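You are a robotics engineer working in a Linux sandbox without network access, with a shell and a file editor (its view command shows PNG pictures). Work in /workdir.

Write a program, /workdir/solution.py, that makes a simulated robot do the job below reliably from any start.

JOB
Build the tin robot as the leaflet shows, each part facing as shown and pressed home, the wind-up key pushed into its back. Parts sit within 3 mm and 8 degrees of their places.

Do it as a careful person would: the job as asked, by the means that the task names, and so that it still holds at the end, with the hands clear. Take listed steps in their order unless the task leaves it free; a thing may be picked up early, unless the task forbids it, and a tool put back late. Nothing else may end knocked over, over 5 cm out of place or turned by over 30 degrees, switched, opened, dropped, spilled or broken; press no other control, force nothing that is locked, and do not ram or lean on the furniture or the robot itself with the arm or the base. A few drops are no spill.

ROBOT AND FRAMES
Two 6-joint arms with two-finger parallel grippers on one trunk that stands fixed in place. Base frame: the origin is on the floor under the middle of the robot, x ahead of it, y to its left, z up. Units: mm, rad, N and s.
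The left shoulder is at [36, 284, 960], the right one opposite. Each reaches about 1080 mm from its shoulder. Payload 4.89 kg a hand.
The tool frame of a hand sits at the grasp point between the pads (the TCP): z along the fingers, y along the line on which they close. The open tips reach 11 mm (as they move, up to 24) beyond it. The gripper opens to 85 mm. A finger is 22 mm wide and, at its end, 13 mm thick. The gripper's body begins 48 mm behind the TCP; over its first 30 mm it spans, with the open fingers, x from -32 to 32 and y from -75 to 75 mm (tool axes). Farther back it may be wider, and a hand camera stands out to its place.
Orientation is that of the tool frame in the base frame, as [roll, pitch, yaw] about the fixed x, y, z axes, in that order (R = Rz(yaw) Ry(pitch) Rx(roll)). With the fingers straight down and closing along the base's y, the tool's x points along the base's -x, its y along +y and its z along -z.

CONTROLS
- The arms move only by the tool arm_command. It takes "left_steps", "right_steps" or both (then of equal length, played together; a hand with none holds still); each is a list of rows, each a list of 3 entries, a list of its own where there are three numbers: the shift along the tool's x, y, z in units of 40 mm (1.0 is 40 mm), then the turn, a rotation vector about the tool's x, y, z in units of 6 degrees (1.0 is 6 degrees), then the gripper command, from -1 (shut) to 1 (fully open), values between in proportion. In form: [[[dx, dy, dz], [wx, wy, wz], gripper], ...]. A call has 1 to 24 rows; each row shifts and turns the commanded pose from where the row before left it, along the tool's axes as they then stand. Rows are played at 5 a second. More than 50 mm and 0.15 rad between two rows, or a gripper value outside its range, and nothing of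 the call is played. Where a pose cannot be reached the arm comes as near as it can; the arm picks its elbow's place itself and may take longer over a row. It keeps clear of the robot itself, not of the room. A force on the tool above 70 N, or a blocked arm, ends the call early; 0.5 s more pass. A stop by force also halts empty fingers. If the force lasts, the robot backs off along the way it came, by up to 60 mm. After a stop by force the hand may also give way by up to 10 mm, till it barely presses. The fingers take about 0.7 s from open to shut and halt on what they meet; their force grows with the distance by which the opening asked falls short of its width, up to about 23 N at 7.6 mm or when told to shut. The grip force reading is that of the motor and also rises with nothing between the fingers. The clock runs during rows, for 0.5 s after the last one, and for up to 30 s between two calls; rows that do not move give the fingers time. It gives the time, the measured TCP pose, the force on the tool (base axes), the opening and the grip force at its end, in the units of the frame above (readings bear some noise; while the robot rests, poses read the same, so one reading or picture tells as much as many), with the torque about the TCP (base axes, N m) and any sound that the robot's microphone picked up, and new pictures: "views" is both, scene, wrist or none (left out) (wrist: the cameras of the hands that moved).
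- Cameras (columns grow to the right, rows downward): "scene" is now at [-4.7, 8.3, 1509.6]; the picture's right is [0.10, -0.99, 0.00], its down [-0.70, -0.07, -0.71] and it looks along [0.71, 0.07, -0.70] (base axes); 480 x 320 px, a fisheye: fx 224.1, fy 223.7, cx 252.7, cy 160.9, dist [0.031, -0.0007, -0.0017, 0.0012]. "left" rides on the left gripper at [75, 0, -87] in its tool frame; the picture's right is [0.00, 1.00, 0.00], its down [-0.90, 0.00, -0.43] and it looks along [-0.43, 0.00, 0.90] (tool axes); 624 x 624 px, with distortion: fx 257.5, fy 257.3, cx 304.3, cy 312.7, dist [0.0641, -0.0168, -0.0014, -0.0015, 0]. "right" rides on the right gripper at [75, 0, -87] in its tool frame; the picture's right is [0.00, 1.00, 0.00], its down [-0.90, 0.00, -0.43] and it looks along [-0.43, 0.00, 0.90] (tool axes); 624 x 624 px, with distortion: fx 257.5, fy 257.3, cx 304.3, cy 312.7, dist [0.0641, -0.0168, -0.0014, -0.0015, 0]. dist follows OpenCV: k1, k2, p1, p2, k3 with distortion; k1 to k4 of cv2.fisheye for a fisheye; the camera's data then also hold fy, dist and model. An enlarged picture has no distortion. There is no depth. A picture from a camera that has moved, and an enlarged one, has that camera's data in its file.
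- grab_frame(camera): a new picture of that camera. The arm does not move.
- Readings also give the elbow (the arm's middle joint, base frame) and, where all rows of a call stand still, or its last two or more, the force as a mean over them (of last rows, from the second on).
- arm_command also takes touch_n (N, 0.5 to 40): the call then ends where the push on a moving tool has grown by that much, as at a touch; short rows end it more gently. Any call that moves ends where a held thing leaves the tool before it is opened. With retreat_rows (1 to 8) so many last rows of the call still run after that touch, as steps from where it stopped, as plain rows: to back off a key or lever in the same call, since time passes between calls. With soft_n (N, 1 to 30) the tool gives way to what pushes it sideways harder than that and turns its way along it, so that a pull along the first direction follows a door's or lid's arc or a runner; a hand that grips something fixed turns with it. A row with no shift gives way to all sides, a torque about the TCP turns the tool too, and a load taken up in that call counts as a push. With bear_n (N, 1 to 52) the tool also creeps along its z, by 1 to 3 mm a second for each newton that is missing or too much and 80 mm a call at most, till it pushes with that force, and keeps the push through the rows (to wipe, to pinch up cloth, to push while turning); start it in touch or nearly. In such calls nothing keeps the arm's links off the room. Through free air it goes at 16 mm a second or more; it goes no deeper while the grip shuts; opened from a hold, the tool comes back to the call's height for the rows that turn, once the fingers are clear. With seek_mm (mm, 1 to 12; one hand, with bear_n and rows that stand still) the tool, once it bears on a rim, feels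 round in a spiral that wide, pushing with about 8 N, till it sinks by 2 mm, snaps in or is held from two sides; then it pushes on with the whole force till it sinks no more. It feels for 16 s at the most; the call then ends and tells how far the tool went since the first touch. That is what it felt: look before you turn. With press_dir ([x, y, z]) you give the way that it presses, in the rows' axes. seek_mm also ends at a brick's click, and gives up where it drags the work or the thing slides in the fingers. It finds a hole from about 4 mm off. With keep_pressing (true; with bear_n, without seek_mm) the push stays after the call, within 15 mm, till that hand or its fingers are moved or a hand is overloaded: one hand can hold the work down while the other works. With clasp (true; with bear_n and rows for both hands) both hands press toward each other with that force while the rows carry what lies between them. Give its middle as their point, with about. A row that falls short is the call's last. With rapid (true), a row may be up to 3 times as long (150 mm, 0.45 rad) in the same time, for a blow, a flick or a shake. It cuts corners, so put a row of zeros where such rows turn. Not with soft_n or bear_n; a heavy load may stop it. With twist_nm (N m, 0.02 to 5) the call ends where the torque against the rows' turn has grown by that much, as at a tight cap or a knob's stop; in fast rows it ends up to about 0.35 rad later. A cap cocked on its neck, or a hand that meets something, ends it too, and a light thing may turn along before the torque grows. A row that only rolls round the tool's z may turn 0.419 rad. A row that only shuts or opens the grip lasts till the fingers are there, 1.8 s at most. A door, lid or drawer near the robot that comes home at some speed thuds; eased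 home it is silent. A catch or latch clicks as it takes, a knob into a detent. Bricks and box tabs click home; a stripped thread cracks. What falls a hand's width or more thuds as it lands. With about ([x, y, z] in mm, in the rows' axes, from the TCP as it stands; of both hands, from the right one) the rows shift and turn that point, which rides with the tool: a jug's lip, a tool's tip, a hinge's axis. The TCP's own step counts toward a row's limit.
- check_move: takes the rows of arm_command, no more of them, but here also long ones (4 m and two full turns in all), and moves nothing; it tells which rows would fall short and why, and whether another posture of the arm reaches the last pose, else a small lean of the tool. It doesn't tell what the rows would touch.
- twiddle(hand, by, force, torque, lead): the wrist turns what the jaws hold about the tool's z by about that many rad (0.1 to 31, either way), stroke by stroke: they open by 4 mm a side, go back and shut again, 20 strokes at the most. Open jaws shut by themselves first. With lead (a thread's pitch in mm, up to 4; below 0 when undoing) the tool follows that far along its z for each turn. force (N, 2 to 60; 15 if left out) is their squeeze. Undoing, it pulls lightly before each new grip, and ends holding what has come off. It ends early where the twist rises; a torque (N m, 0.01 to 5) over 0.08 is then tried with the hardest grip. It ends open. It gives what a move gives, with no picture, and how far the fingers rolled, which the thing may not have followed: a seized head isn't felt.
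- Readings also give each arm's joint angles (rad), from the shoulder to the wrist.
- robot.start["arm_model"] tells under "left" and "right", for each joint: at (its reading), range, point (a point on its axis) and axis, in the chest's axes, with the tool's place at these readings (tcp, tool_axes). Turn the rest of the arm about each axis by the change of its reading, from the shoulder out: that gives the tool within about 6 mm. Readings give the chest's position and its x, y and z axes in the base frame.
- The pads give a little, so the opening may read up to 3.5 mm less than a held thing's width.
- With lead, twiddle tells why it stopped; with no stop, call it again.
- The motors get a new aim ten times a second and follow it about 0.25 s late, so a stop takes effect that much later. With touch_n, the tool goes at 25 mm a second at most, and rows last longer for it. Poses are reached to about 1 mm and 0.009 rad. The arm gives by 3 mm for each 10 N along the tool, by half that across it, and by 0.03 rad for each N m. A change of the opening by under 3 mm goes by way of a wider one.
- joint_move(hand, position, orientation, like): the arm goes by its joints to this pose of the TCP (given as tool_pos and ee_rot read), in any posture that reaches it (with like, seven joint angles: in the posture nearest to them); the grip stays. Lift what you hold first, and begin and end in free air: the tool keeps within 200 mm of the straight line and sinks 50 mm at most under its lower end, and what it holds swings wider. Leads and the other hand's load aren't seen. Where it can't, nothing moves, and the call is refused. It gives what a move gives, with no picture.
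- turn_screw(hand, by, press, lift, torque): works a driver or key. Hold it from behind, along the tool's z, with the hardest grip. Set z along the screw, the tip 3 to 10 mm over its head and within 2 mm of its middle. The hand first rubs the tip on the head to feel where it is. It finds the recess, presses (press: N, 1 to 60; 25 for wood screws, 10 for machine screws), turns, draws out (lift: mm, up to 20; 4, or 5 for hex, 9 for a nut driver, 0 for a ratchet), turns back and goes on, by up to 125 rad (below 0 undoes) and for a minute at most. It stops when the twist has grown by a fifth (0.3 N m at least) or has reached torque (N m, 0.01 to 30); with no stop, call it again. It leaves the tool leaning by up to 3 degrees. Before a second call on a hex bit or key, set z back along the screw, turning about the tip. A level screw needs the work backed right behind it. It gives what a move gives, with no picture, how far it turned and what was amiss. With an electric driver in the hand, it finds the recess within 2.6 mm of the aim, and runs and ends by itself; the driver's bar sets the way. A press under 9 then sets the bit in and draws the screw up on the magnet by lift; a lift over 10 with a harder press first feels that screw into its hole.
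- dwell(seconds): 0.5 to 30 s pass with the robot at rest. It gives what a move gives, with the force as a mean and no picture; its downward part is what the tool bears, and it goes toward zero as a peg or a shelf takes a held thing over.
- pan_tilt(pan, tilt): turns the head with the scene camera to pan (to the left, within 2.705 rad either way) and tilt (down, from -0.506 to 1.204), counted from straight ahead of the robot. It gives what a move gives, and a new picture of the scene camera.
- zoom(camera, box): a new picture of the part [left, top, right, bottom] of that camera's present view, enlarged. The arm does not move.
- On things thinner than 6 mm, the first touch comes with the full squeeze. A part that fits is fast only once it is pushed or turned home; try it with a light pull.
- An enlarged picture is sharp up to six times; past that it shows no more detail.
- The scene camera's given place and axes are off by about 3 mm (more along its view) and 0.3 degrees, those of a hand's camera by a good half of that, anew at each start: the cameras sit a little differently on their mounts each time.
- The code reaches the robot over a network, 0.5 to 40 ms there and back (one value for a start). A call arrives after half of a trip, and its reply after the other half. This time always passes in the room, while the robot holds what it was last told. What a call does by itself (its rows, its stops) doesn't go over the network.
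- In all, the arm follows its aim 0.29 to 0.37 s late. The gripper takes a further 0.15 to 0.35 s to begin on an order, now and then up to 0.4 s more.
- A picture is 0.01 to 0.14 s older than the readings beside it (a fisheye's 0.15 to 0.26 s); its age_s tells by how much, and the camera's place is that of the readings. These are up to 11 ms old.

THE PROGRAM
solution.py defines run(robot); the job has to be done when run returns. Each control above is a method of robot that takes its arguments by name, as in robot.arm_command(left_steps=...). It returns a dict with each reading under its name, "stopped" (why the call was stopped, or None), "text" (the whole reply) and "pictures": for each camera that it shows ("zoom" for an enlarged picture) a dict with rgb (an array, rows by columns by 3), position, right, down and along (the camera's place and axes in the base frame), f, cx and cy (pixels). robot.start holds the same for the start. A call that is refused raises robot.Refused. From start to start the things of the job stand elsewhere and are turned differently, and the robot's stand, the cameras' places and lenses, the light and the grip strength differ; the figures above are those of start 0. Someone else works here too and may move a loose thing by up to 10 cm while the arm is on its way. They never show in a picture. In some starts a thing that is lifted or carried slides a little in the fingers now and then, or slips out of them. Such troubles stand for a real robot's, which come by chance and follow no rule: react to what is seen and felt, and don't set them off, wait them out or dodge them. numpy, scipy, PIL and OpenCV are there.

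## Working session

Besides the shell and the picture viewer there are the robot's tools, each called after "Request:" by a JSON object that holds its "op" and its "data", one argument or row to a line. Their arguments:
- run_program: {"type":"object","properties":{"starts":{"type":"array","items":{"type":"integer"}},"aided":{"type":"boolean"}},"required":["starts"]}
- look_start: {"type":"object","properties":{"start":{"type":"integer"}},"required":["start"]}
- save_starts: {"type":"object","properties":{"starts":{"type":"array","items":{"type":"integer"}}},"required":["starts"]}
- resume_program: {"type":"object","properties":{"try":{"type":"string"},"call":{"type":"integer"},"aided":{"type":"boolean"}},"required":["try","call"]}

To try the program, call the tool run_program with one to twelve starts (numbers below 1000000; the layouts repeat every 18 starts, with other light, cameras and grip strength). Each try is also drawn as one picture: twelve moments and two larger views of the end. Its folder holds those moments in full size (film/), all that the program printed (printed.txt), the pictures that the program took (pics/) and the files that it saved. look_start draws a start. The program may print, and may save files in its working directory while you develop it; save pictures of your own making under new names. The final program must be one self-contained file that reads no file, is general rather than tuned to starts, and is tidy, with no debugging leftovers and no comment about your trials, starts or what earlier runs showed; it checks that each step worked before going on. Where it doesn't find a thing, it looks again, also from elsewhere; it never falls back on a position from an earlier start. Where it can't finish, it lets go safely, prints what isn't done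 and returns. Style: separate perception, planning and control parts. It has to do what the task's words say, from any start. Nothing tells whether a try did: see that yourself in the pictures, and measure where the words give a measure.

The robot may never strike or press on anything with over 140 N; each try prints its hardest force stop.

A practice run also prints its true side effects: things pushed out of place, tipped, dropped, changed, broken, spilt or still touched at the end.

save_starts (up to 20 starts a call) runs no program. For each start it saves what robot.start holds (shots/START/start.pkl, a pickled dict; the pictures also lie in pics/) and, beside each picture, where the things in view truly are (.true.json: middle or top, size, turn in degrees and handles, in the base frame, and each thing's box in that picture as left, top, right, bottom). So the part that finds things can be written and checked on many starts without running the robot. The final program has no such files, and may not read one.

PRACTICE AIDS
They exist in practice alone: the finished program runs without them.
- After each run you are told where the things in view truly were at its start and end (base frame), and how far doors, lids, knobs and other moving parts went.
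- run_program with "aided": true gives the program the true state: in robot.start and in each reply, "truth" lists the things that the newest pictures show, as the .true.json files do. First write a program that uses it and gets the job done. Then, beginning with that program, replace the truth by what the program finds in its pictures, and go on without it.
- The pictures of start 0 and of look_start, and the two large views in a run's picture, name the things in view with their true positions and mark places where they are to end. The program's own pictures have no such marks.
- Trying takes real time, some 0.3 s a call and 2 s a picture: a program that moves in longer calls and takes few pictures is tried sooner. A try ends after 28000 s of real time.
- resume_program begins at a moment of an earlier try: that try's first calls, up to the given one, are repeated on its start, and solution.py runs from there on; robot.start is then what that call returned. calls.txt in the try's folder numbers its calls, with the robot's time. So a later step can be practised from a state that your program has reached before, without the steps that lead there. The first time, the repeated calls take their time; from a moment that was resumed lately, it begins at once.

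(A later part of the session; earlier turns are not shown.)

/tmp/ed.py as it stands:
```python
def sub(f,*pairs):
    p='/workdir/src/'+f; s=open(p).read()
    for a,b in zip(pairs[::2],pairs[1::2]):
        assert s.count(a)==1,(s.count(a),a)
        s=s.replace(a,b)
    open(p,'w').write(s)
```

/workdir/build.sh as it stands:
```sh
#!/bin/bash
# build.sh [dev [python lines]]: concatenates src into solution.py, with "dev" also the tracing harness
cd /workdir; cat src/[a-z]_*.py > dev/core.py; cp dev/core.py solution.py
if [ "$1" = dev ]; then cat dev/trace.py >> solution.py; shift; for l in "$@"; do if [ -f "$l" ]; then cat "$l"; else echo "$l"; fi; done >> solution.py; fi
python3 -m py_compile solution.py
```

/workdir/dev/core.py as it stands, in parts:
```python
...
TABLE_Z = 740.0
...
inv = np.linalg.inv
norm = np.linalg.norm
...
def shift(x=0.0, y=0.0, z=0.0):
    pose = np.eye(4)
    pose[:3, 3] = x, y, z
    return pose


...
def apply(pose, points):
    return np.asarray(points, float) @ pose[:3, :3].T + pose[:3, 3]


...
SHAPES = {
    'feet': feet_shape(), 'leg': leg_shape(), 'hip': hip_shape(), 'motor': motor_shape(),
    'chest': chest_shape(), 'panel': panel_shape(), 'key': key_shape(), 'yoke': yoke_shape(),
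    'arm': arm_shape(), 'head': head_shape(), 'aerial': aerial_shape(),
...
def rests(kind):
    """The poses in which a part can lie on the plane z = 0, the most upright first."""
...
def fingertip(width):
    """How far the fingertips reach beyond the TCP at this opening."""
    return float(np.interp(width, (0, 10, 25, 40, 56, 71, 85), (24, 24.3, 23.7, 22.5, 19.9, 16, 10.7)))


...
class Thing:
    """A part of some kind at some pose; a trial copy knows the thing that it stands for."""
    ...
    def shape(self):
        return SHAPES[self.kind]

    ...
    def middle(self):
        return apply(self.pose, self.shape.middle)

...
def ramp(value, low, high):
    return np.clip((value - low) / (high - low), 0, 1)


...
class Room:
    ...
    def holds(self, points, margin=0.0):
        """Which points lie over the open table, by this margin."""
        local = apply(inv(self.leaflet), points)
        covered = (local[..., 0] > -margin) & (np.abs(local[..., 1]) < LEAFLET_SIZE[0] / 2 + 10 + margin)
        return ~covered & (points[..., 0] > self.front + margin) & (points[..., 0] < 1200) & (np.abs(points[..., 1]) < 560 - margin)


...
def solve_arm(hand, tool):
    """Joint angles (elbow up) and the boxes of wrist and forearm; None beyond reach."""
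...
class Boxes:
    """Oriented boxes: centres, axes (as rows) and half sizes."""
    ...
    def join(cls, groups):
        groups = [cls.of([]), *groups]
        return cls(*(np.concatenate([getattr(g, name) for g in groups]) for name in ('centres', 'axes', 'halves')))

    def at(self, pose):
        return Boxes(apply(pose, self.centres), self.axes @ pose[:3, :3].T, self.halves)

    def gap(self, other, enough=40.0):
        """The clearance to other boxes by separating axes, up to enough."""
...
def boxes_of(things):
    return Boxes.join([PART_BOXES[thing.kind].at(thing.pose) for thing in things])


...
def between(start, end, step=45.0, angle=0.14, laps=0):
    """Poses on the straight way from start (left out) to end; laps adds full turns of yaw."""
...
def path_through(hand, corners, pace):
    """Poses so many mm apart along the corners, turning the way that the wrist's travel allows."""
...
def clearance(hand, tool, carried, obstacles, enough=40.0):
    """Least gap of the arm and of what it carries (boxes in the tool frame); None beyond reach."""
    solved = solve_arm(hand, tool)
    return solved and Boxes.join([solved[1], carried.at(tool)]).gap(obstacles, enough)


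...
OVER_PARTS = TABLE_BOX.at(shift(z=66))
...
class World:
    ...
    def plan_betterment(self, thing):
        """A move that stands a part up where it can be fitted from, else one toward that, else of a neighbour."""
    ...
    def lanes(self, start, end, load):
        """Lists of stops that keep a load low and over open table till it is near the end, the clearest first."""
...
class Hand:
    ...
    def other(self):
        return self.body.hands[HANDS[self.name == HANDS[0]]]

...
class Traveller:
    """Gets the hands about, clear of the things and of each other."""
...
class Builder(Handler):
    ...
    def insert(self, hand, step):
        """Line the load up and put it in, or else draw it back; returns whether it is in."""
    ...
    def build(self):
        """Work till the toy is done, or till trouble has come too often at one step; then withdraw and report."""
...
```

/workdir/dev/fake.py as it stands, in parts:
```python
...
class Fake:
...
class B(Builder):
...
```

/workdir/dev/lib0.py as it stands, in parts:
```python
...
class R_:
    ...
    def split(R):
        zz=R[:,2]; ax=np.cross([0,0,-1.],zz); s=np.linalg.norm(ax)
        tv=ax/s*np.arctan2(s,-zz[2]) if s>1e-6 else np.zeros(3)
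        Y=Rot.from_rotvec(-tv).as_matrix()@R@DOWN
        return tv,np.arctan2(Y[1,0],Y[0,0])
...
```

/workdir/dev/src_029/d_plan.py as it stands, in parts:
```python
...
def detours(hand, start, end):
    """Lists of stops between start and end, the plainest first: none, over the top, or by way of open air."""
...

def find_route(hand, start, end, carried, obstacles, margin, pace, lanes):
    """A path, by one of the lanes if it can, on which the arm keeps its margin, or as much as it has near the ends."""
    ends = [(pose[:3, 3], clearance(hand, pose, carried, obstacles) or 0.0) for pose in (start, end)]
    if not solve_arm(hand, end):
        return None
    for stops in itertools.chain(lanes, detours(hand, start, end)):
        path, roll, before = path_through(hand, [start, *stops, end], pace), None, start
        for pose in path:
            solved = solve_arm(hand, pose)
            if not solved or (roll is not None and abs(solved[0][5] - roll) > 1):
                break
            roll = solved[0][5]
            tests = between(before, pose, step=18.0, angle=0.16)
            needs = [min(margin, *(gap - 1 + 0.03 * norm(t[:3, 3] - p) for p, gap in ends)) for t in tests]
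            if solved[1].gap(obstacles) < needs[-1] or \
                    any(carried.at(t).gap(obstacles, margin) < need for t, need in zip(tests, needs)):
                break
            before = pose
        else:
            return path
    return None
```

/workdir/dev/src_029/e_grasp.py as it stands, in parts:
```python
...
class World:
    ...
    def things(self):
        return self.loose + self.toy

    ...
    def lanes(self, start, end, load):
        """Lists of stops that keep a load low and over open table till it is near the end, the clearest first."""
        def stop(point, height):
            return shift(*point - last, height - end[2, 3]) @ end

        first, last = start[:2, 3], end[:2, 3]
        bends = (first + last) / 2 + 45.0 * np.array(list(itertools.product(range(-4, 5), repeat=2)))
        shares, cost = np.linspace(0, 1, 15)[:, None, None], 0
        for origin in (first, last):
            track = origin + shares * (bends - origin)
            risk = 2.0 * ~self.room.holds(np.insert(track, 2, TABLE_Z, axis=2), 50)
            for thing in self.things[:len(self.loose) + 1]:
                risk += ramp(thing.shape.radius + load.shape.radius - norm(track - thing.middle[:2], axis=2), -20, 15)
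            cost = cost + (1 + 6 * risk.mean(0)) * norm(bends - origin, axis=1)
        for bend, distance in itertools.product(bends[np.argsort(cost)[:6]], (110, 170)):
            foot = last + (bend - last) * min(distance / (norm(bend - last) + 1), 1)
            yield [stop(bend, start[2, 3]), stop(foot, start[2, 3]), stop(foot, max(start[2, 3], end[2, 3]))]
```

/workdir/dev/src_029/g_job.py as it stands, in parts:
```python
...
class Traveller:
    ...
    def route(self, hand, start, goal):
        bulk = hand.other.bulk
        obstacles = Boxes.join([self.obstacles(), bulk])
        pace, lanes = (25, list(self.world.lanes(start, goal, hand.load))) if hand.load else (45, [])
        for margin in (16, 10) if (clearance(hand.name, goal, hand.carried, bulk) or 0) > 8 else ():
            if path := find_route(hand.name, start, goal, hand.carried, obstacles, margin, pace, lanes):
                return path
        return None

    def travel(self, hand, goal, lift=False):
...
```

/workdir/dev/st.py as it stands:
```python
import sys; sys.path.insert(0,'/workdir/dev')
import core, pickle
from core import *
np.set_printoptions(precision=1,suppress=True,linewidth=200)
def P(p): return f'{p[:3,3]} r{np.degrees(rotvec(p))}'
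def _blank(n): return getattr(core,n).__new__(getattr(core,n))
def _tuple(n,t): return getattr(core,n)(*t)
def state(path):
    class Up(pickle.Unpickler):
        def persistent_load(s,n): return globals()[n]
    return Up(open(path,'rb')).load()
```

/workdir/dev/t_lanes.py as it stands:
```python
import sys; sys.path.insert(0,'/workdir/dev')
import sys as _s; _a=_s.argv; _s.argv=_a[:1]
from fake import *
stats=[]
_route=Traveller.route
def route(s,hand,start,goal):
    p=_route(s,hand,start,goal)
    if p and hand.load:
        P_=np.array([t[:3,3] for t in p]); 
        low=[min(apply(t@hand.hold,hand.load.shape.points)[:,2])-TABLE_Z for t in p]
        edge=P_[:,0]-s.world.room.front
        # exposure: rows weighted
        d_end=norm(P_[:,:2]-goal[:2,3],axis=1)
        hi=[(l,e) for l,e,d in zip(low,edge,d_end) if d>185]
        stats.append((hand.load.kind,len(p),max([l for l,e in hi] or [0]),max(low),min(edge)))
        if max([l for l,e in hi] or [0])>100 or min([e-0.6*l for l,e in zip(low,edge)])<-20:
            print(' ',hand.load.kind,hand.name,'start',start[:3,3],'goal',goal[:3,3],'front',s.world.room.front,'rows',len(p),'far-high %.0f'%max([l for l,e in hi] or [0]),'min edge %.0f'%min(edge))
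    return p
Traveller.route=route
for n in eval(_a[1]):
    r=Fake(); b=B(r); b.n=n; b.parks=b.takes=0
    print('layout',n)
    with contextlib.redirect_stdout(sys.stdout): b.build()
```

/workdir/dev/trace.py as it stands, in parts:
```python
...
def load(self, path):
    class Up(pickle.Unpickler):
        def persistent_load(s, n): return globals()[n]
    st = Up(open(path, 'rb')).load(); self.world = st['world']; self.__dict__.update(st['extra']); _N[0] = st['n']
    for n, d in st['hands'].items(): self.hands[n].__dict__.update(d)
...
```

```bash
cd /workdir; cat src/a_shapes.py
```

```text
"""Build the tin robot of the leaflet with two arms.

Sections: geometry and part shapes, perception, planning, control, and the job.
Lengths are in mm and angles in rad; poses are 4 x 4 matrices. In a part's own
frame z points up from its underside and its front faces -y.
"""
import collections
import contextlib
import functools
import heapq
import itertools
import re

import cv2
import numpy as np
from scipy.ndimage import maximum_filter, minimum_filter1d, uniform_filter1d
from scipy.spatial import ConvexHull
from scipy.spatial.transform import Rotation

TABLE_Z = 740.0
HANDS = ('left', 'right')
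OPEN = 85.0
inv = np.linalg.inv
norm = np.linalg.norm


# ----------------------------------------------------------------- geometry

def shift(x=0.0, y=0.0, z=0.0):
    pose = np.eye(4)
    pose[:3, 3] = x, y, z
    return pose


def turn(x=0.0, y=0.0, z=0.0):
    """The pose that turns by this rotation vector."""
    pose = np.eye(4)
    pose[:3, :3] = cv2.Rodrigues(np.array([x, y, z], float))[0]
    return pose


def apply(pose, points):
    return np.asarray(points, float) @ pose[:3, :3].T + pose[:3, 3]


def rotvec(matrix):
    return Rotation.from_matrix(matrix[:3, :3]).as_rotvec()


def yaw_of(pose):
    return np.arctan2(pose[1, 0], pose[0, 0])


def wrap(angle, period=2 * np.pi):
    return (angle + period / 2) % period - period / 2


def on_table(x, y, yaw=0.0):
    return shift(x, y, TABLE_Z) @ turn(z=yaw)


def block(x, y, z, radius=0.0):
    """Corner points of a box whose edges may be rounded."""
    levels = 3 if radius >= 2 else 2
    ways = [d for d in itertools.product(range(levels), repeat=3) if max(d) == levels - 1]
    ways = np.array(ways if radius else [(1, 1, 1)], float)
    ways /= norm(ways, axis=1)[:, None]
    low, high = np.array([sorted(x), sorted(y), sorted(z)], float).T
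    reach = (high - low) / 2 - radius + radius * ways
    return np.vstack([(low + high) / 2 + np.array(s) * reach for s in itertools.product((-1, 1), repeat=3)])


def lathe(profile, at=(0, 0, 0), axis='z', sides=24):
    """Points of a body of revolution with this (radius, height) profile."""
    angle = np.arange(sides) * 2 * np.pi / sides
    points = np.vstack([np.c_[r * np.cos(angle), r * np.sin(angle), np.full(sides, h)] for r, h in profile])
    return points[:, {'z': [0, 1, 2], 'y': [0, 2, 1], 'x': [2, 0, 1]}[axis]] + at


def pin(radius, foot, top, x=0.0, y=0.0, chamfer=1.0):
    return lathe([(radius, foot), (radius, top - chamfer), (radius - chamfer, top)], (x, y, 0), sides=20)


def circle(radius, height, at=(0, 0, 0), axis='z', side=1):
    """A mark on a surface: its points and the way that the surface faces."""
    return lathe([(radius, height)], at, axis), side * np.eye(3)['xyz'.index(axis)]


def oblong(half_x, half_y, height, side):
    """A rectangular mark on a level surface."""
    corners = np.array([(1, 1, 1), (-1, 1, 1), (-1, -1, 1), (1, -1, 1)]) * (half_x, half_y, height)
    return corners, np.array([0, 0, side])


def scatter(faces, count):
    """Points spread evenly over triangles (each a colour, corners and a normal), with their normals and colours."""
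    colours, corners, normals = (np.array(column) for column in zip(*faces))
    area = np.cumsum(norm(np.cross(corners[:, 1] - corners[:, 0], corners[:, 2] - corners[:, 0]), axis=1))
    face = np.searchsorted(area, (np.arange(count) + 0.5) * area[-1] / count)
    blend = np.random.default_rng(0).dirichlet((1, 1, 1), count)
    return np.einsum('nk,nkj->nj', blend, corners[face]), normals[face], colours[face]


class Shape:
    """A union of coloured convex solids, with circles marked on them."""

    def __init__(self, solids, marks=()):
        self.solids = solids
        self.points = np.vstack([points for _, points in solids])
        self.low, self.high = self.points.min(0), self.points.max(0)
        self.middle = (self.low + self.high) / 2
        self.radius = norm(self.points - self.middle, axis=1).max()
        self.hulls, ends, normals, faces, colours = [], [], [], [], []
        for colour, points in solids:
            hull = ConvexHull(points)
            face, k = np.nonzero(hull.neighbors > np.arange(len(hull.neighbors))[:, None])
            pair = np.stack([hull.equations[face, :3], hull.equations[hull.neighbors[face, k], :3]], 1)
            bent = (pair[:, 0] * pair[:, 1]).sum(1) < 0.9999
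            corners = np.c_[hull.simplices[face, (k + 1) % 3], hull.simplices[face, (k + 2) % 3]]
            ends.append(points[corners[bent]])
            normals.append(pair[bent])
            colours += [colour] * bent.sum()
            centre = points.mean(0)
            planes = np.unique(hull.equations.round(4), axis=0)
            self.hulls.append((colour, centre, norm(points - centre, axis=1).max(), planes))
            faces += [(colour, points[s], e[:3]) for s, e in zip(hull.simplices, hull.equations)]
        for points, normal in marks:
            ends.append(np.stack([points, np.roll(points, 1, 0)], 1))
            normals.append(np.tile(normal, (len(points), 2, 1)))
        self.ends, self.normals = np.vstack(ends), np.vstack(normals)
        self.sharp = (self.normals[:, 0] * self.normals[:, 1]).sum(1) < 0.55
        self.sharp[len(colours):] = True
        self.edge_colour = np.array(colours + ['mark'] * (len(self.ends) - len(colours)))
        self.skin, self.skin_normal, self.skin_colour = scatter(faces, 900)
        self.cloud = scatter(faces, 16000)[0]
        self.centre = self.cloud.mean(0)
        self.wrapping = ConvexHull(self.points).equations

    def encloses(self, points):
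        """Which points lie within the shape's convex hull."""
        return (points @ self.wrapping[:, :3].T + self.wrapping[:, 3]).max(1) < 0

    def hides(self, points, eye, grow=-0.08, colours=None):
        """Which points this shape, grown by so much, hides from the eye; with colours, by a solid of their own."""
        ray = eye - points
        length = norm(ray, axis=1)
        ray = ray / length[:, None]
        hidden = np.zeros(len(points), bool)

        def passing(centre, radius):
            offset = centre - points
            along = (offset * ray).sum(1)
            return ((offset ** 2).sum(1) - along ** 2 < (radius + 2 * max(grow, 0)) ** 2) & (along > -radius)

        if not passing(self.middle, self.radius).any():
            return hidden
        for colour, centre, radius, planes in self.hulls:
            k = np.nonzero(~hidden & passing(centre, radius) & (colours is None or colours == colour))[0]
            if len(k):
                slope = ray[k] @ planes[:, :3].T
                slope[np.abs(slope) < 1e-9] = 1e-9
                cross = -(points[k] @ planes[:, :3].T + planes[:, 3] - grow) / slope
                enter = np.where(slope < 0, cross, 0).max(1).clip(0)
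                hidden[k] = enter < np.minimum(np.where(slope > 0, cross, 1e9).min(1), length[k])
        return hidden

    def outline(self, eye, gap):
        """Visible edge points so far apart, their directions, and how plain each edge should be."""
        facing = np.einsum('nkj,nj->nk', self.normals, eye - self.ends[:, 0]) > 0
        contour = facing[:, 0] != facing[:, 1]
        edge = np.nonzero(contour | (facing[:, 0] & self.sharp))[0]
        way = self.ends[edge, 1] - self.ends[edge, 0]
        length = norm(way, axis=1)
        total = np.cumsum(length)
        station = np.arange(gap / 2, total[-1], gap)
        k = np.searchsorted(total, station)
        direction = way[k] / length[k, None]
        points = self.ends[edge[k], 1] - direction * (total[k] - station)[:, None]
        seen = ~self.hides(points, eye)
        points, edge = points[seen], edge[k][seen]
        backed = self.hides(points, 2 * points - eye, colours=self.edge_colour[edge])
        weight = np.where(contour[edge] & ~backed, 1.0, np.where(self.sharp[edge], 0.35, 0.0))
        return points[weight > 0], direction[seen][weight > 0], weight[weight > 0]

    def surface(self, eye):
        """Visible surface points, their colours, and how squarely they face the eye."""
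        ray = eye - self.skin
        facing = (ray * self.skin_normal).sum(1) / norm(ray, axis=1)
        k = np.nonzero(facing > 0.2)[0]
        k = k[~self.hides(self.skin[k] + 0.1 * self.skin_normal[k], eye)]
        return self.skin[k], self.skin_colour[k], facing[k]


# -------------------------------------------------------------- part shapes

SIDES = (-1, 1)


def feet_shape():
    solids = []
    for s in SIDES:
        solids += [('red', block((s * 3.3, s * 40.6), (-37.5, 37.5), (0, 15.9), 2)),
                   ('steel', pin(3.95, 15.9, 82, s * 22, 6.2)),
                   ('steel', pin(3.9, 15.9, 22.9, s * 22, -25))]
    return Shape(solids)


def leg_shape():
    solids = [('steel', lathe([(15, 0), (15, 6), (13, 9.5)])),
              ('steel', lathe([(13, 44.5), (15, 48), (15, 53.5), (14.5, 54)]))]
    solids += [('steel', lathe([(13, z - 3.5), (15, z), (13, z + 3.5)])) for z in range(13, 42, 7)]
    return Shape(solids, [circle(5.1, 54), circle(5.1, 0, side=-1)])


def hip_shape():
    solids = [('black', block((-38.9, 38.9), (-26.9, 26.9), (0, 15.8), 1.9)),
              ('yellow', block((-11.1, 11.1), (-30.1, -26), (2, 14.5), 0.8))]
    for s in SIDES:
        solids += [('black', block((s * 20.8, s * 31.7), (-21.5, 21.5), (14, 24), 1.2)),
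                   ('black', block((-23, 23), (s * 15, s * 21.5), (14, 24), 1.2))]
    return Shape(solids, [oblong(21.3, 15.5, 24, 1), *(circle(4.5, 0, (s * 22, 0, 0), side=-1) for s in SIDES)])


def motor_shape():
    drum = [(x, s * y, z) for x in (-12.7, 12.7) for s in SIDES for y, z in ((5.2, 44), (3.1, 45.6), (0.1, 46.3))]
    solids = [('brass', block((-19.9, 19.9), (-13.9, 13.9), (0, 44))), ('black', np.array(drum))]
    return Shape(solids, [circle(3.55, s * 13.9, (0, 0, 30.2), 'y', s) for s in SIDES])


def chest_shape():
    solids = [('steel', block((-27.3, 27.3), (-31.5, -25), (10, 12)))]
    for s in SIDES:
        solids += [('green', block((-35, 35), (s * 25, s * 22.3), (0, 62))),
                   ('green', block((s * 35, s * 32.3), (-22.3, 22.3), (0, 62))),
                   ('steel', block((s * 24.6, s * 27.3), (-29, -25), (12, 35.5))),
                   ('steel', block((s * 20.8, s * 27.3), (-31.5, -29), (12, 35.5)))]
    return Shape(solids, [circle(r, 25.4, (0, 0, 30), 'y') for r in (7.1, 4.2)])


def panel_shape():
    solids = [('cream', block((-24, 24), (-3.1, 0), (0, 42))),
              ('cream', block((-20.1, 20.1), (-13.6, -1), (0, 42.1), 1.5))]
    solids += [('black', lathe([(7, -14.1), (7, -13)], (s * 9.5, 0, 30), 'y')) for s in SIDES]
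    solids += [(colour, lathe([(3.15, -14.6), (3.15, -13)], (x, 0, 11), 'y', 12))
               for x, colour in ((-11, 'red'), (0, 'yellow'), (11, 'green'))]
    return Shape(solids)


def key_shape():
    solids = [('brass', lathe([(8, 0), (8, 18)], (0, 0, 7), 'y', 6)),
              ('steel', lathe([(1.9, -34), (2.9, -33), (2.9, 0)], (0, 0, 7), 'y', 16))]
    solids += [('brass', lathe([(9.9, 5), (9.9, 9)], (s * 9.5, 25, 0))) for s in SIDES]
    return Shape(solids, [circle(4.45, 7 + 2 * up, (s * 9.5, 25, 0), side=up) for s in SIDES for up in SIDES])


def yoke_shape():
    arrow = [(x, y, z) for z in (29, 30.2) for x, y in ((0, -24), (-8.2, -16.7), (8.2, -16.7))]
    solids = [('black', block((-38.6, 38.6), (-24.9, 24.9), (22.3, 30), 0.8)),
              ('steel', block((-5.2, 5.2), (-5.2, 5.2), (28, 50.6), 1)),
              ('yellow', block((-11.1, 11.1), (-25.2, -24), (22.9, 29.6))),
              ('yellow', np.array(arrow))]
    for s in SIDES:
        solids += [('black', block((s * 36, s * 39), (-13.8, 13.8), (0, 23))),
                   ('black', block((s * 36, s * 64.1), (-13.8, 13.8), (0, 5), 0.5)),
                   ('steel', block((s * 48.6, s * 56.2), (-3.8, 3.8), (3, 15), 1))]
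    return Shape(solids)


def arm_shape():
    around = np.arange(8) * np.pi / 4
    reach = 11.1 + 2.75 * np.cos(around)
    claw = [np.c_[reach * np.sin(a), reach * np.cos(a) - 54.8, 8.1 + 2.75 * np.sin(around)]
            for a in np.linspace(-2.42, 2.42, 9)]
    solids = [('green', block((-10.9, 10.9), (-13.9, 13.9), (0, 24), 3.8)),
              ('steel', lathe([(7.8, -13.9), (7.8, -43.2)], (0, 0, 8.1), 'y', 16))]
    return Shape(solids + [('red', np.vstack(claw[k:k + 2])) for k in range(8)], [oblong(4.3, 4.3, 0, -1)])


def head_shape():
    solids = [('cream', block((-25.9, 25.9), (-19.8, 19.8), (0, 36), 3.7)), ('steel', pin(4, 36, 42.9))]
    for s in SIDES:
        solids += [('steel', pin(2.55, 36, 42.9, s * 18.6, 0, 0.8)),
                   ('red', lathe([(6.7, s * 25), (6.7, s * 26.7), (6, s * 27.4)], (0, 0, 18.1), 'x')),
                   ('black', lathe([(6.9, -19), (6.9, -20)], (s * 11, 0, 22.5), 'y')),
                   ('yellow', lathe([(3.6, -19), (3.6, -21)], (s * 11, 0, 22.5), 'y', 12))]
    return Shape(solids, [oblong(5.7, 5.7, 0, -1)])


def aerial_shape():
    return Shape([('blue', lathe([(6, 0), (6, 13), (2.7, 16.3)])),
                  ('steel', lathe([(1.3, 16.3), (1.3, 32)], sides=10)),
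                  ('blue', lathe([(1.5, 30.5), (3.55, 32.9), (3.55, 34.9), (1.5, 37.2)], sides=16))])


SHAPES = {
    'feet': feet_shape(), 'leg': leg_shape(), 'hip': hip_shape(), 'motor': motor_shape(),
    'chest': chest_shape(), 'panel': panel_shape(), 'key': key_shape(), 'yoke': yoke_shape(),
    'arm': arm_shape(), 'head': head_shape(), 'aerial': aerial_shape(),
    'lamp': Shape([('yellow', lathe([(8.95, 0), (8.95, 8.6), (7.65, 12), (3.7, 13.6)]))], [circle(4.4, 0, side=-1)]),
    'beacon': Shape([('orange', lathe([(9.9, 0), (9.9, 10.4), (8.25, 15.3), (4.65, 18.7)]))], [circle(4.4, 0, side=-1)]),
    'collar': Shape([('red', lathe([(14.05, 0), (14.05, 9)], sides=32))], [circle(8.4, 9), circle(8.4, 0, side=-1)]),
}
ROUND = ('lamp', 'leg', 'collar', 'beacon', 'aerial')
REVERSIBLE = ('leg', 'collar', 'key')


def laid(kind, pose):
    """A part turned as in this pose, and touching the plane z = 0 near the origin."""
    return shift(*-pose[:2, 3], -apply(pose, SHAPES[kind].points)[:, 2].min()) @ pose


@functools.lru_cache(maxsize=None)
def rests(kind):
    """The poses in which a part can lie on the plane z = 0, the most upright first."""
    shape, found = SHAPES[kind], [np.eye(4)]
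    rocking = lathe([(0.18, -0.9837)], sides=12)[slice(3, None, 6) if kind in ROUND else slice(None)]
    for down in sorted(shape.wrapping, key=lambda plane: -plane[3] - plane[:3] @ shape.centre):
        heading = np.pi if kind in ROUND else np.arctan2(down[0], down[1])
        pose = turn(x=-np.arccos(np.clip(-down[2], -1, 1))) @ turn(z=heading)
        points = apply(pose, shape.points - shape.centre)
        stable = (points @ rocking.T).max(0).min() > -points[:, 2].min() - 0.03
        new = all(pose[2, :3] @ other[2, :3] < 0.95 for other in found)
        if stable and new and not (kind in REVERSIBLE and pose[2, 2] < -0.9):
            found.append(laid(kind, pose))
    return sorted(found, key=lambda pose: -pose[2, 2])


def fingertip(width):
    """How far the fingertips reach beyond the TCP at this opening."""
    return float(np.interp(width, (0, 10, 25, 40, 56, 71, 85), (24, 24.3, 23.7, 22.5, 19.9, 16, 10.7)))


def hand_blocks(width):
    """The hand as boxes (x, y and z ranges) in the tool frame."""
    tip, half = fingertip(width), width / 2
    blocks = [((-32, 32), (-75, 75), (-100, -48)), ((-39, 39), (-39, 39), (-290, -95)),
              ((-58, 0), (-18, 18), (-124, -82)), ((30, 102), (-17, 17), (-128, -81))]
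    for s in SIDES:
        blocks += [((-11, 11), (s * half, s * (half + 13)), (tip - 40, tip)),
                   ((-15, 15), (s * (half + 1), s * min(half + 33, 75)), (tip - 58, tip - 38)),
                   ((-19, 19), (s * 52, s * 76), (-50, -33)),
                   ((-19, 19), (s * min(half, 10), s * (half + 14)), (-50, tip - 45))]
    return blocks


class Thing:
    """A part of some kind at some pose; a trial copy knows the thing that it stands for."""

    def __init__(self, kind, pose, origin=None):
        self.kind, self.pose, self.origin = kind, pose, origin or self

    @property
    def shape(self):
        return SHAPES[self.kind]

    @property
    def middle(self):
        return apply(self.pose, self.shape.middle)

    @property
    def upright(self):
        return self.pose[2, 2] > 0.95

    @property
    def resting(self):
        """Whether it would stay as it is on the table."""
        return any(rest[2, :3] @ self.pose[2, :3] > 0.99 for rest in rests(self.kind))

    @property
    def spins(self):
        """Whether it looks the same when turned about the vertical."""
        return self.kind in ROUND and abs(self.pose[2, 2]) > 0.95
```

```bash
cd /workdir; cat > dev/t_lanes2.py <<'EOF'
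import sys; sys.path.insert(0,'/workdir/dev')
import sys as _s; _a=_s.argv; _s.argv=_a[:1]
from fake import *
_route=Traveller.route
def why(hand,start,end,stops,groups,margin):
    carried=hand.carried; obstacles=Boxes.join(groups.values())
    ends = [(pose[:3, 3], clearance(hand.name, pose, carried, obstacles) or 0.0) for pose in (start, end)]
    path, roll, before = path_through(hand.name, [start, *stops, end], 25), None, start
    for k,pose in enumerate(path):
        solved = solve_arm(hand.name, pose)
        if not solved: return f'reach@{k}/{len(path)}'
        if (roll is not None and abs(solved[0][5] - roll) > 1): return f'roll@{k}'
        roll = solved[0][5]
        tests = between(before, pose, step=18.0, angle=0.16)
        needs = [min(margin, *(gap - 1 + 0.03 * norm(t[:3, 3] - p) for p, gap in ends)) for t in tests]
        for n,g in groups.items():
            if solved[1].gap(g) < needs[-1]: return f'arm-{n}@{k}/{len(path)}'
            for t,need in zip(tests,needs):
                if carried.at(t).gap(g, margin) < need: return f'hand-{n}@{k}/{len(path)}:{carried.at(t).gap(g, margin):.0f}'
        before = pose
    return 'ok'
def route(s,hand,start,goal):
    if hand.load:
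        w=s.world; G=dict(over=OVER_PARTS,toy=boxes_of(w.toy),loose=boxes_of(w.loose),room=w.room.boxes,other=hand.other.bulk)
        for m in (16,10):
            r=[why(hand,start,goal,l,G,m) for l in w.lanes(start,goal,hand.load)]
            if 'ok' not in r: print(hand.load.kind,m,collections.Counter(x.split('@')[0] for x in r).most_common(), r[0])
    return _route(s,hand,start,goal)
Traveller.route=route
for n in eval(_a[1]):
    r=Fake(); b=B(r); b.n=n; b.parks=b.takes=0
    print('layout',n)
    b.build()
EOF
python3 dev/t_lanes2.py "[7,8,9]" 2>&1 | grep -v nothing
```

```text
layout 7
aerial 16 [('hand-over', 8), ('hand-loose', 4)] hand-over@1/9:16
feet 16 [('hand-over', 12)] hand-over@23/26:16
lamp 16 [('hand-over', 10), ('hand-toy', 2)] hand-over@9/14:16
hip 16 [('hand-over', 11), ('hand-toy', 1)] hand-over@11/27:16
motor 16 [('hand-toy', 12)] hand-toy@12/15:14
chest 16 [('hand-over', 12)] hand-over@1/15:16
panel 16 [('hand-over', 12)] hand-over@2/24:16
yoke 16 [('hand-toy', 12)] hand-toy@24/35:14
collar 16 [('hand-over', 12)] hand-over@3/25:16
head 16 [('hand-toy', 12)] hand-toy@20/33:13
beacon 16 [('hand-toy', 12)] hand-toy@6/21:16
aerial 16 [('hand-over', 12)] hand-over@2/25:16
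layout 8
collar 16 [('hand-over', 12)] hand-over@1/13:16
aerial 16 [('hand-over', 12)] hand-over@1/9:16
leg 16 [('hand-over', 12)] hand-over@1/18:16
feet 16 [('hand-over', 12)] hand-over@1/11:16
lamp 16 [('hand-over', 12)] hand-over@1/14:16
lamp 16 [('hand-other', 8), ('hand-over', 4)] hand-other@0/14:10
lamp 10 [('hand-other', 8), ('hand-toy', 4)] hand-other@0/14:10
leg 16 [('hand-toy', 12)] hand-toy@20/24:14
hip 16 [('hand-toy', 12)] hand-toy@28/33:14
motor 16 [('hand-toy', 12)] hand-toy@17/20:14
chest 16 [('hand-over', 12)] hand-over@3/28:16
panel 16 [('hand-over', 12)] hand-over@3/42:16
panel 10 [('reach', 12)] reach@20/42
key 16 [('hand-toy', 12)] hand-toy@4/17:14
key 10 [('hand-toy', 12)] hand-toy@5/17:6
yoke 16 [('hand-over', 12)] hand-over@6/38:16
arm 16 [('hand-toy', 12)] hand-toy@14/26:15
arm 10 [('hand-toy', 12)] hand-toy@15/26:9
arm 16 [('hand-over', 12)] hand-over@1/26:16
arm 10 [('hand-toy', 10), ('reach', 2)] hand-toy@15/26:4
head 16 [('hand-over', 8), ('hand-toy', 4)] hand-toy@15/29:12
beacon 16 [('hand-over', 12)] hand-over@2/26:16
aerial 16 [('hand-over', 12)] hand-over@4/23:16
layout 9
feet 16 [('hand-over', 12)] hand-over@1/15:16
lamp 16 [('hand-over', 8), ('reach', 2), ('hand-toy', 2)] hand-over@4/9:16
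lamp 10 [('hand-toy', 10), ('reach', 2)] hand-toy@6/9:3
lamp 16 [('hand-over', 12)] hand-over@1/14:16
lamp 16 [('hand-over', 10), ('hand-toy', 2)] hand-over@9/14:16
leg 16 [('hand-over', 12)] hand-over@14/24:16
leg 16 [('hand-over', 12)] hand-over@1/15:16
leg 16 [('hand-toy', 12)] hand-toy@20/24:14
hip 16 [('hand-over', 12)] hand-over@2/28:16
motor 16 [('hand-over', 8), ('hand-toy', 4)] hand-toy@10/14:14
chest 16 [('hand-over', 10), ('hand-toy', 2)] hand-over@9/19:16
panel 16 [('hand-toy', 12)] hand-toy@9/21:15
key 16 [('reach', 8), ('hand-toy', 4)] hand-toy@9/22:6
yoke 16 [('hand-over', 12)] hand-over@1/15:16
arm 16 [('hand-over', 12)] hand-over@1/28:16
arm 16 [('hand-over', 12)] hand-over@0/16:14
collar 16 [('hand-over', 12)] hand-over@1/28:16
head 16 [('hand-toy', 12)] hand-toy@0/28:5
head 10 [('hand-toy', 12)] hand-toy@0/28:5
beacon 16 [('hand-over', 12)] hand-over@2/23:16
aerial 16 [('hand-over', 12)] hand-over@1/13:16
aerial 16 [('hand-over', 12)] hand-over@1/25:16
aerial 10 [('hand-toy', 12)] hand-toy@3/25:9
```

```bash
cd /workdir; cat > /tmp/e1.py <<'EOF'
import sys; sys.path.insert(0,'/workdir/dev')
from ed import sub
sub('d_plan.py','''def find_route(hand, start, end, carried, obstacles, margin, pace, lanes):
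    """A path, by one of the lanes if it can, on which the arm keeps its margin, or as much as it has near the ends."""
    ends = [(pose[:3, 3], clearance(hand, pose, carried, obstacles) or 0.0) for pose in (start, end)]
    if not solve_arm(hand, end):
        return None
    for stops in itertools.chain(lanes, detours(hand, start, end)):
''','''def find_route(hand, start, end, carried, obstacles, pace, lanes):
    """A path, by one of the lanes if it can, on which the arm keeps a margin, or as much as it has near the ends."""
    ends = [(pose[:3, 3], clearance(hand, pose, carried, obstacles) or 0.0) for pose in (start, end)]
    ways = (itertools.product((11,), lanes), itertools.product((16, 10), detours(hand, start, end)))
    for margin, stops in itertools.chain(*ways):
''')
sub('g_job.py','''        pace, lanes = (25, list(self.world.lanes(start, goal, hand.load))) if hand.load else (45, [])
        for margin in (16, 10) if (clearance(hand.name, goal, hand.carried, bulk) or 0) > 8 else ():
            if path := find_route(hand.name, start, goal, hand.carried, obstacles, margin, pace, lanes):
                return path
        return None
''','''        if (clearance(hand.name, goal, hand.carried, bulk) or 0) <= 8:
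            return None
        pace, lanes = (25, self.world.lanes(start, goal, hand.load)) if hand.load else (45, ())
        return find_route(hand.name, start, goal, hand.carried, obstacles, pace, lanes)
''')
sub('e_grasp.py','''        def stop(point, height):
            return shift(*point - last, height - end[2, 3]) @ end

        first, last = start[:2, 3], end[:2, 3]
        bends = (first + last) / 2 + 45.0 * np.array(list(itertools.product(range(-4, 5), repeat=2)))
        shares, cost = np.linspace(0, 1, 15)[:, None, None], 0
        for origin in (first, last):
            track = origin + shares * (bends - origin)
            risk = 2.0 * ~self.room.holds(np.insert(track, 2, TABLE_Z, axis=2), 50)
            for thing in self.things[:len(self.loose) + 1]:
                risk += ramp(thing.shape.radius + load.shape.radius - norm(track - thing.middle[:2], axis=2), -20, 15)
            cost = cost + (1 + 6 * risk.mean(0)) * norm(bends - origin, axis=1)
        for bend, distance in itertools.product(bends[np.argsort(cost)[:6]], (110, 170)):
''','''        def stop(point, height):
            return shift(*point - last, height - end[2, 3]) @ end

        first, last = start[:2, 3], end[:2, 3]
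        bends = (first + last) / 2 + 45.0 * np.array(list(itertools.product(range(-5, 6), repeat=2)))
        shares, cost = np.linspace(0, 1, 15)[:, None, None], 0
        for origin in (first, last):
            track = origin + shares * (bends - origin)
            risk = sum(1.0 * ~self.room.holds(np.insert(track, 2, TABLE_Z, axis=2), margin) for margin in (30, 60, 90))
            for thing in self.things[:len(self.loose) + 1]:
                risk += ramp(thing.shape.radius + load.shape.radius - norm(track - thing.middle[:2], axis=2), -20, 15)
            cost = cost + (1 + 6 * risk.mean(0)) * norm(bends - origin, axis=1)
        for bend, distance in itertools.product(bends[np.argsort(cost)[:40]], (110, 170)):
''')
EOF
python3 /tmp/e1.py; ./build.sh; time python3 dev/t_lanes.py "[7,8,9,10]" 2>&1 | grep -v nothing
```

```text
layout 7
  collar right start [ 563.9 -206.1  846.9] goal [676.2  -0.  955.3] front 542.6686345035813 rows 25 far-high 82 min edge 29
layout 8
  key left start [ 704.9 -115.6  846.1] goal [825.2  45.  873.1] front 583.0 rows 21 far-high 186 min edge 122
  arm right start [ 779.5 -198.   862.5] goal [726.2  97.4 951.2] front 583.0 rows 21 far-high 220 min edge 143
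  arm left start [946.2 403.8 862.5] goal [726.2  -7.4 951.2] front 583.0 rows 27 far-high 220 min edge 143
layout 9
  aerial left start [774.  240.  848.2] goal [726.2  22.4 999.9] front 583.0 rows 24 far-high 284 min edge 143
layout 10
real	0m31.455s
user	0m31.173s
sys	0m0.335s
```

```bash
cd /workdir; sed -i 's/bends\[np.argsort(cost)\[:40\]\], (110, 170))/bends[np.argsort(cost)[:30]], (110, 170, 230))/' src/e_grasp.py; ./build.sh; grep -n "aerial" runs/029_start8/trace.txt | tail -60 | cut -c1-220; ls runs/029_start8/*.pkl | sort -V | tail
```

```text
1412:[2979 c1205]   fit take [441] aerial 0.66/120 [-0.3  0.9 -0. ] r[ 0.  -0.  -0.1]
1413:[2986 c1208] TROUBLE in take the fingers did not find the aerial
1416:[3005 c1224]   find ['aerial'] [442, 443, 444, 445, 446, 447, 448, 449] [('aerial 718.6,206.9,-170 up[ 0.   1.  -0.1]', np.float64(0.71))]
1417:[3015 c1228]   fit search [450, 451] aerial 0.19/221 [-0.4  0.   0. ] r[ 0.  0. -0.]
1418:[3015 c1228]   fit search [450, 451] aerial 0.19/221 [-0.6  0.2  0. ] r[ 0.  0. -0.]
1419:[3015 c1228]   fit search [450, 451] aerial 0.24/176 [ 0.  -0.5 -3.2] r[-14.7 -17.3  -3. ]
1420:[3015 c1228]   fit search [450, 451] aerial 0.24/175 [ 0.2 -0.7 -3.4] r[-15.  -17.5  -2. ]
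1421:[3015 c1228]   fit search [450, 451] aerial 0.30/256 [-0.2  0.2  0. ] r[ 0.  -0.  -0.1]
1422:[3015 c1228]   fit search [450, 451] aerial 0.30/256 [-0.2  0.3  0. ] r[ 0.  -0.  -0.2]
1423:[3015 c1228]   fit search [450, 451] aerial 0.32/245 [ 0.1 -0.1 -0.1] r[  0.4 -14.9  -0.5]
1424:[3015 c1228]   fit search [450, 451] aerial 0.34/251 [0.1 0.  0. ] r[  0.9 -15.8  -0.8]
1425:[3015 c1228]   fit search [450, 451] aerial 0.16/223 [-0.4 -0.2 -0. ] r[-0. -0.  0.]
1426:[3015 c1228]   fit search [450, 451] aerial 0.17/223 [-0.4 -0.1 -0. ] r[-0. -0.  0.]
1427:[3015 c1228]   fit search [450, 451] aerial 0.22/195 [-2.8 -0.6 -4.2] r[-10.4 -10.9  -6.8]
1428:[3015 c1228]   fit search [450, 451] aerial 0.22/194 [-2.8 -0.5 -4.2] r[-10.9 -10.9  -7.7]
1429:[3015 c1228]   fit search [450, 451] aerial 0.17/257 [-0.4 -0.1  0. ] r[-0. -0.  1.]
1430:[3015 c1228]   fit search [450, 451] aerial 0.18/257 [-0.5 -0.1  0. ] r[-0.  -0.   1.7]
1431:[3015 c1228]   fit search [450, 451] aerial 0.29/204 [ 2.3 -0.1 -1.6] r[12.4  1.9 12.1]
1432:[3015 c1228]   fit search [450, 451] aerial 0.32/183 [ 2.   0.2 -2.4] r[15.4  2.1 10.9]
1433:[3015 c1228]   fit search [450, 451] aerial 0.25/256 [ 0.1 -0.1 -0. ] r[-0.  -0.   0.9]
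1434:[3015 c1228]   fit search [450, 451] aerial 0.26/256 [ 0.1 -0.1 -0. ] r[-0.  -0.   0.8]
1435:[3015 c1228]   fit search [450, 451] aerial 0.31/248 [ 0.4 -0.2  0.4] r[-5.  -0.   2.7]
1436:[3015 c1228]   fit search [450, 451] aerial 0.31/248 [ 0.4 -0.2  0.5] r[-5.2  0.   2.8]
1437:[3015 c1228]   fit search [450, 451] aerial 0.42/246 [-0.5 -0.  -0. ] r[0.  0.  2.6]
1438:[3015 c1228]   fit search [450, 451] aerial 0.43/246 [-0.6 -0.1 -0. ] r[0.  0.  3.2]
1439:[3015 c1228]   fit search [450, 451] aerial 0.61/248 [0.1 0.1 0.9] r[ 7.2 -3.3 -1. ]
1440:[3015 c1228]   fit search [450, 451] aerial 0.61/249 [0.1 0.1 0.9] r[ 6.9 -2.1 -1.1]
1441:[3015 c1228]   ident ['aerial'] [450, 451] aerial 718.5,207.9,-169 up[-0.  1.  0.] 0.43 2s
1442:[3015 c1228] found aerial 718.5,207.9,-169 up[-0.  1.  0.] 
1443:[3028 c1231]   fit take [452] aerial 0.63/120 [-0.6  0.6 -0. ] r[ 0. -0. -0.]
1444:[3036 c1235] TROUBLE in take the fingers did not find the aerial
1447:[3055 c1251]   find ['aerial'] [453, 454, 455, 456, 457, 458, 459, 460] [('aerial 718.6,202.5,-167 up[ 0.   1.  -0.1]', np.float64(0.76))]
1448:[3065 c1255]   fit search [461, 462] aerial 0.31/255 [-0.5  0.7 -0. ] r[-0.   0.  -0.8]
1449:[3065 c1255]   fit search [461, 462] aerial 0.30/255 [-0.5  0.7 -0. ] r[-0.   0.  -0.8]
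1450:[3065 c1255]   fit search [461, 462] aerial 0.32/251 [0.2 0.  0.2] r[  0.3 -10.7   0.2]
1451:[3065 c1255]   fit search [461, 462] aerial 0.32/250 [0.1 0.1 0.2] r[-0.1 -9.5  0.2]
1452:[3065 c1255]   fit search [461, 462] aerial 0.12/226 [-1.1 -0.5 -0. ] r[-0. -0.  0.]
1453:[3065 c1255]   fit search [461, 462] aerial 0.13/226 [-1.3 -0.6 -0. ] r[-0. -0.  0.]
1454:[3065 c1255]   fit search [461, 462] aerial 0.20/190 [ 0.2 -0.6 -4. ] r[-11.7   6.2  -4.7]
1455:[3065 c1255]   fit search [461, 462] aerial 0.23/185 [-0.1 -1.1 -4.8] r[-11.4   6.8  -2.4]
1456:[3065 c1255]   fit search [461, 462] aerial 0.21/257 [-0.1  0.2 -0. ] r[0.  0.  0.7]
1457:[3065 c1255]   fit search [461, 462] aerial 0.21/257 [-0.1  0.1 -0. ] r[0. 0. 1.]
1458:[3065 c1255]   fit search [461, 462] aerial 0.20/259 [-0.3  0.3  0.6] r[ 1.1  7.7 -0.7]
1459:[3065 c1255]   fit search [461, 462] aerial 0.21/257 [-0.3  0.2  0.8] r[ 0.2  8.7 -0.6]
1460:[3065 c1255]   fit search [461, 462] aerial 0.25/257 [0. 0. 0.] r[0.  0.  0.4]
1461:[3065 c1255]   fit search [461, 462] aerial 0.25/257 [ 0.1  0.  -0. ] r[0.  0.  0.5]
1462:[3065 c1255]   fit search [461, 462] aerial 0.30/248 [-0.3 -0.3  0.6] r[-4.8 -0.9 -1.6]
1463:[3065 c1255]   fit search [461, 462] aerial 0.31/249 [-0.2 -0.4  0.8] r[-5.4 -1.1 -1.3]
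1464:[3065 c1255]   fit search [461, 462] aerial 0.40/246 [ 1.9  0.6 -0. ] r[  0.   -0.  -12.2]
1465:[3065 c1255]   fit search [461, 462] aerial 0.41/246 [ 2.   0.6 -0. ] r[  0.   -0.  -12.7]
1466:[3065 c1255]   fit search [461, 462] aerial 0.56/248 [0.3 0.2 1. ] r[ 6.6  0.8 -2. ]
1467:[3065 c1255]   fit search [461, 462] aerial 0.56/250 [0.3 0.2 1. ] r[ 6.2  2.6 -2.2]
1468:[3065 c1255]   fit search [461, 462] aerial 0.42/246 [ 0.   0.1 -0. ] r[0.  0.  0.1]
1469:[3065 c1255]   fit search [461, 462] aerial 0.42/246 [ 0.   0.1 -0. ] r[0.  0.  0.2]
1470:[3065 c1255]   fit search [461, 462] aerial 0.57/248 [0.2 0.2 1. ] r[ 6.7  0.4 -1.6]
1471:[3065 c1255]   fit search [461, 462] aerial 0.56/250 [0.2 0.2 1. ] r[ 6.3  2.3 -1.7]
1472:[3065 c1255]   ident ['aerial'] [461, 462] aerial 719.4,202.2,-168 up[0. 1. 0.] 0.4 3s
1473:[3065 c1255] found aerial 719.4,202.2,-168 up[0. 1. 0.] 
1474:[3078 c1258]   fit take [463] aerial 0.59/120 [-0.3  0.6 -0. ] r[-0.  -0.   0.1]
1475:[3086 c1261] TROUBLE in take the fingers did not find the aerial
runs/029_start8/s1100.pkl
runs/029_start8/s1121.pkl
runs/029_start8/s1128.pkl
runs/029_start8/s1149.pkl
runs/029_start8/s1156.pkl
runs/029_start8/s1175.pkl
runs/029_start8/s1183.pkl
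runs/029_start8/s1209.pkl
runs/029_start8/s1236.pkl
runs/029_start8/s1264.pkl
```

```bash
cd /workdir; cat > /tmp/t1.py <<'EOF'
import sys; sys.path.insert(0,'/workdir/dev')
from st import *
from ov import loadview
st=state('runs/029_start8/s1236.pkl'); w=st['world']
print([t.kind for t in w.loose], len(w.toy), P(w.stand))
for r in rests('aerial'): print(r[2,:3].round(3).tolist(), r[:3,3])
print(SHAPES['aerial'].centre)
import pickle
tag,d,things=pickle.load(open('runs/029_start8/v/452.pkl','rb'))
k,p=things[0]; t=Thing(k,p); w.loose=[t]; print(P(p), p[2,:3].round(3).tolist())
part,grasp,pose=w.plan_betterment(t)
tool=grasp.pose@grasp.grip
print(grasp.hand,grasp.width,grasp.opening,'grip',P(grasp.grip),'tool z',tool[:3,2].round(2).tolist(),'tool y',tool[:3,1].round(2).tolist(), 'tip',apply(tool,(0,0,fingertip(grasp.width))))
pts=apply(inv(grasp.grip),t.shape.cloud); tip=fingertip(grasp.width)
sel=(np.abs(pts[:,0])<11)&(pts[:,2]<tip)
print('between pads: n',sel.sum(),'x',pts[sel,0].min(),pts[sel,0].max(),'z-tip',pts[sel,2].min()-tip,'y',pts[sel,1].min(),pts[sel,1].max())
wide=np.abs(pts[:,1])>5.9
print('widest line: x',pts[wide,0].min(),pts[wide,0].max(),'z-tip',pts[wide,2].min()-tip,pts[wide,2].max()-tip)
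print('pose',P(pose),'tool end',(pose@grasp.grip)[:3,2])
EOF
python3 /tmp/t1.py; grep -n "took aerial\|put aerial" runs/02[789]*/trace.txt | cut -c1-200
```

```text
[] 17 [728.8  44.1 740. ] r[ -0.    0.  -91.1]
[0.0, 0.0, 1.0] [0. 0. 0.]
[-0.0, 0.994, -0.11] [0.  0.  7.4]
[-0.   0.  13.4]
[721.4 190.2 746.2] r[  11.4 -121.6 -121.7] [-0.0, 1.0, 0.001]
left 11.996292036056309 31.99629203605631 grip [ 0.  18.  28.6] r[110.4 110.4 -29.6] tool z [0.16, -0.85, -0.5] tool y [-0.98, -0.19, -0.0] tip [720.  197.8 752.1]
between pads: n 3481 x -10.998217739788359 0.0205823335544546 z-tip -9.631553032217951 y -5.997508362397077 5.997969894849719
widest line: x -8.397096400863747 -0.8101551282069094 z-tip -1.905183919061777 9.852556662455363
pose [740. 240. 740.] r[ 0.  0. 90.] tool end [ 0.5 -0.  -0.9]
runs/027_start1/trace.txt:210:[803 c354]   took aerial 775.3,-327.9,-9 right w 12.1 (12.0) tilt 0 [0.2 0.  0.4] r[0. 0. 0.]
runs/027_start1/trace.txt:221:[835 c373]   took aerial 854.3,-13.2,-159 right w 12.5 (12.0) tilt 0 [ 0.2  0.  -0.4] r[0. 0. 0.]
runs/027_start2/trace.txt:14:[127 c46]   took aerial 749.9,-25.0,-129 right w 12.0 (12.0) tilt 0 [0.2 0.  0. ] r[0. 0. 0.]
runs/027_start2/trace.txt:15:[127 c46]   put aerial 890.0,-90.0,-135 tilt 0
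runs/027_start2/trace.txt:233:[860 c386]   took aerial 768.7,-233.3,13 right w 12.4 (12.0) tilt 0 [0.7 0.  1. ] r[0. 0. 0.]
runs/027_start2/trace.txt:243:[889 c402]   took aerial 889.2,-90.5,-165 right w 11.8 (12.0) tilt 0 [-0.5  0.   0.3] r[0. 0. 0.]
runs/027_start3/trace.txt:14:[147 c54]   took aerial 794.7,-12.5,-125 right w 12.3 (12.0) tilt 0 [0.1 0.  0.9] r[0. 0. 0.]
runs/027_start3/trace.txt:15:[147 c54]   put aerial 830.0,-150.0,180 tilt 0
runs/027_start4/trace.txt:218:[852 c379]   took aerial 661.9,-356.3,-6 right w 12.5 (12.0) tilt 0 [ 0.5  0.  -0.1] r[0. 0. 0.]
runs/027_start4/trace.txt:228:[882 c394]   took aerial 655.7,134.9,-9 left w 12.3 (12.0) tilt 0 [-0.1  0.   0.8] r[0. 0. 0.]
runs/028_start5/trace.txt:24:[177 c82]   took aerial 638.2,-19.9,76 right w 12.1 (12.0) tilt 0 [-0.   0.   0.2] r[0. 0. 0.]
runs/028_start5/trace.txt:25:[177 c82]   put aerial 740.0,-240.0,0 tilt 0
runs/028_start6/trace.txt:9:[98 c44]   took aerial 800.3,79.0,160 left w 12.3 (12.0) tilt 0 [0.4 0.  0.6] r[0. 0. 0.]
runs/028_start6/trace.txt:10:[98 c44]   put aerial 770.0,210.0,180 tilt 0
runs/029_start7/trace.txt:14:[134 c55]   took aerial 705.5,-17.2,14 right w 12.4 (12.0) tilt 0 [-0.   0.   0.5] r[0. 0. 0.]
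runs/029_start7/trace.txt:15:[134 c55]   put aerial 740.0,-180.0,0 tilt 0
runs/029_start7/trace.txt:48:[207 c88]   took aerial 705.6,-16.4,17 right w 12.0 (12.0) tilt 0 [0.3 0.  0.5] r[0. 0. 0.]
runs/029_start7/trace.txt:49:[207 c88]   put aerial 740.0,-180.0,0 tilt 0
runs/029_start7/trace.txt:107:[338 c129]   took aerial 705.7,-15.5,16 right w 11.8 (12.0) tilt 0 [-0.7  0.   0.9] r[0. 0. 0.]
runs/029_start7/trace.txt:108:[338 c129]   put aerial 740.0,-180.0,0 tilt 0
runs/029_start8/trace.txt:9:[89 c37]   took aerial 713.9,67.5,-37 left w 12.1 (12.0) tilt 0 [0.2 0.  0.9] r[0. 0. 0.]
runs/029_start8/trace.txt:10:[89 c37]   put aerial 800.0,210.0,-45 tilt 0
runs/029_start8/trace.txt:485:[1194 c480]   took aerial 797.5,134.8,8 up[-0.  1. -0.] left w 12.7 (12.0) tilt 1 [ 0.5  0.  -0.4] r[0. 0. 0.]
runs/029_start8/trace.txt:486:[1194 c480]   put aerial 740.0,300.0,-127 up[ 0.  1. -0.] tilt 0
runs/029_start8/trace.txt:545:[1304 c519]   took aerial 709.4,179.2,55 up[ 0.  1. -0.] left w 36.8 (37.2) tilt 0 [0.1 0.  0.5] r[0. 0. 0.]
runs/029_start8/trace.txt:546:[1304 c519]   put aerial 710.0,240.0,-170 up[-0.  1. -0.] tilt 0
runs/029_start8/trace.txt:1219:[2624 c1023]   took aerial 906.2,-51.4,-77 right w 12.4 (12.0) tilt 15 [-0.2  0.  -0.5] r[ 0. -0. -0.]
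runs/029_start8/trace.txt:1220:[2624 c1023]   put aerial 770.0,-150.0,-90 tilt 15
runs/029_start8/trace.txt:1255:[2689 c1054]   took aerial 867.2,-67.8,12 right w 12.0 (12.0) tilt 0 [-0.1  0.   1.1] r[0. 0. 0.]
```

```bash
cd /workdir; sed -n 1200,1212p runs/029_start8/calls.txt | cut -c1-400; ls runs/029_start8/film | head -20; ls runs/029_start8/pics | wc -l
```

```text
1200 2962.6 s zoom
1201 2966.1 s arm_command
1202 2966.1 s zoom
1203 2975.1 s arm_command
1204 2978.6 s arm_command
1205 2978.6 s zoom
1206 2982.7 s arm_command
1207 2984.3 s arm_command
1208 2985.8 s arm_command
1209 2987.5 s arm_command
1210 2991.7 s arm_command
1211 2993.6 s arm_command
1212 2996.1 s arm_command
00_0s.png
01_67s.png
02_135s.png
03_239s.png
04_488s.png
05_696s.png
06_1100s.png
07_1517s.png
08_1876s.png
09_2211s.png
10_2730s.png
11_3094s.png
934
```

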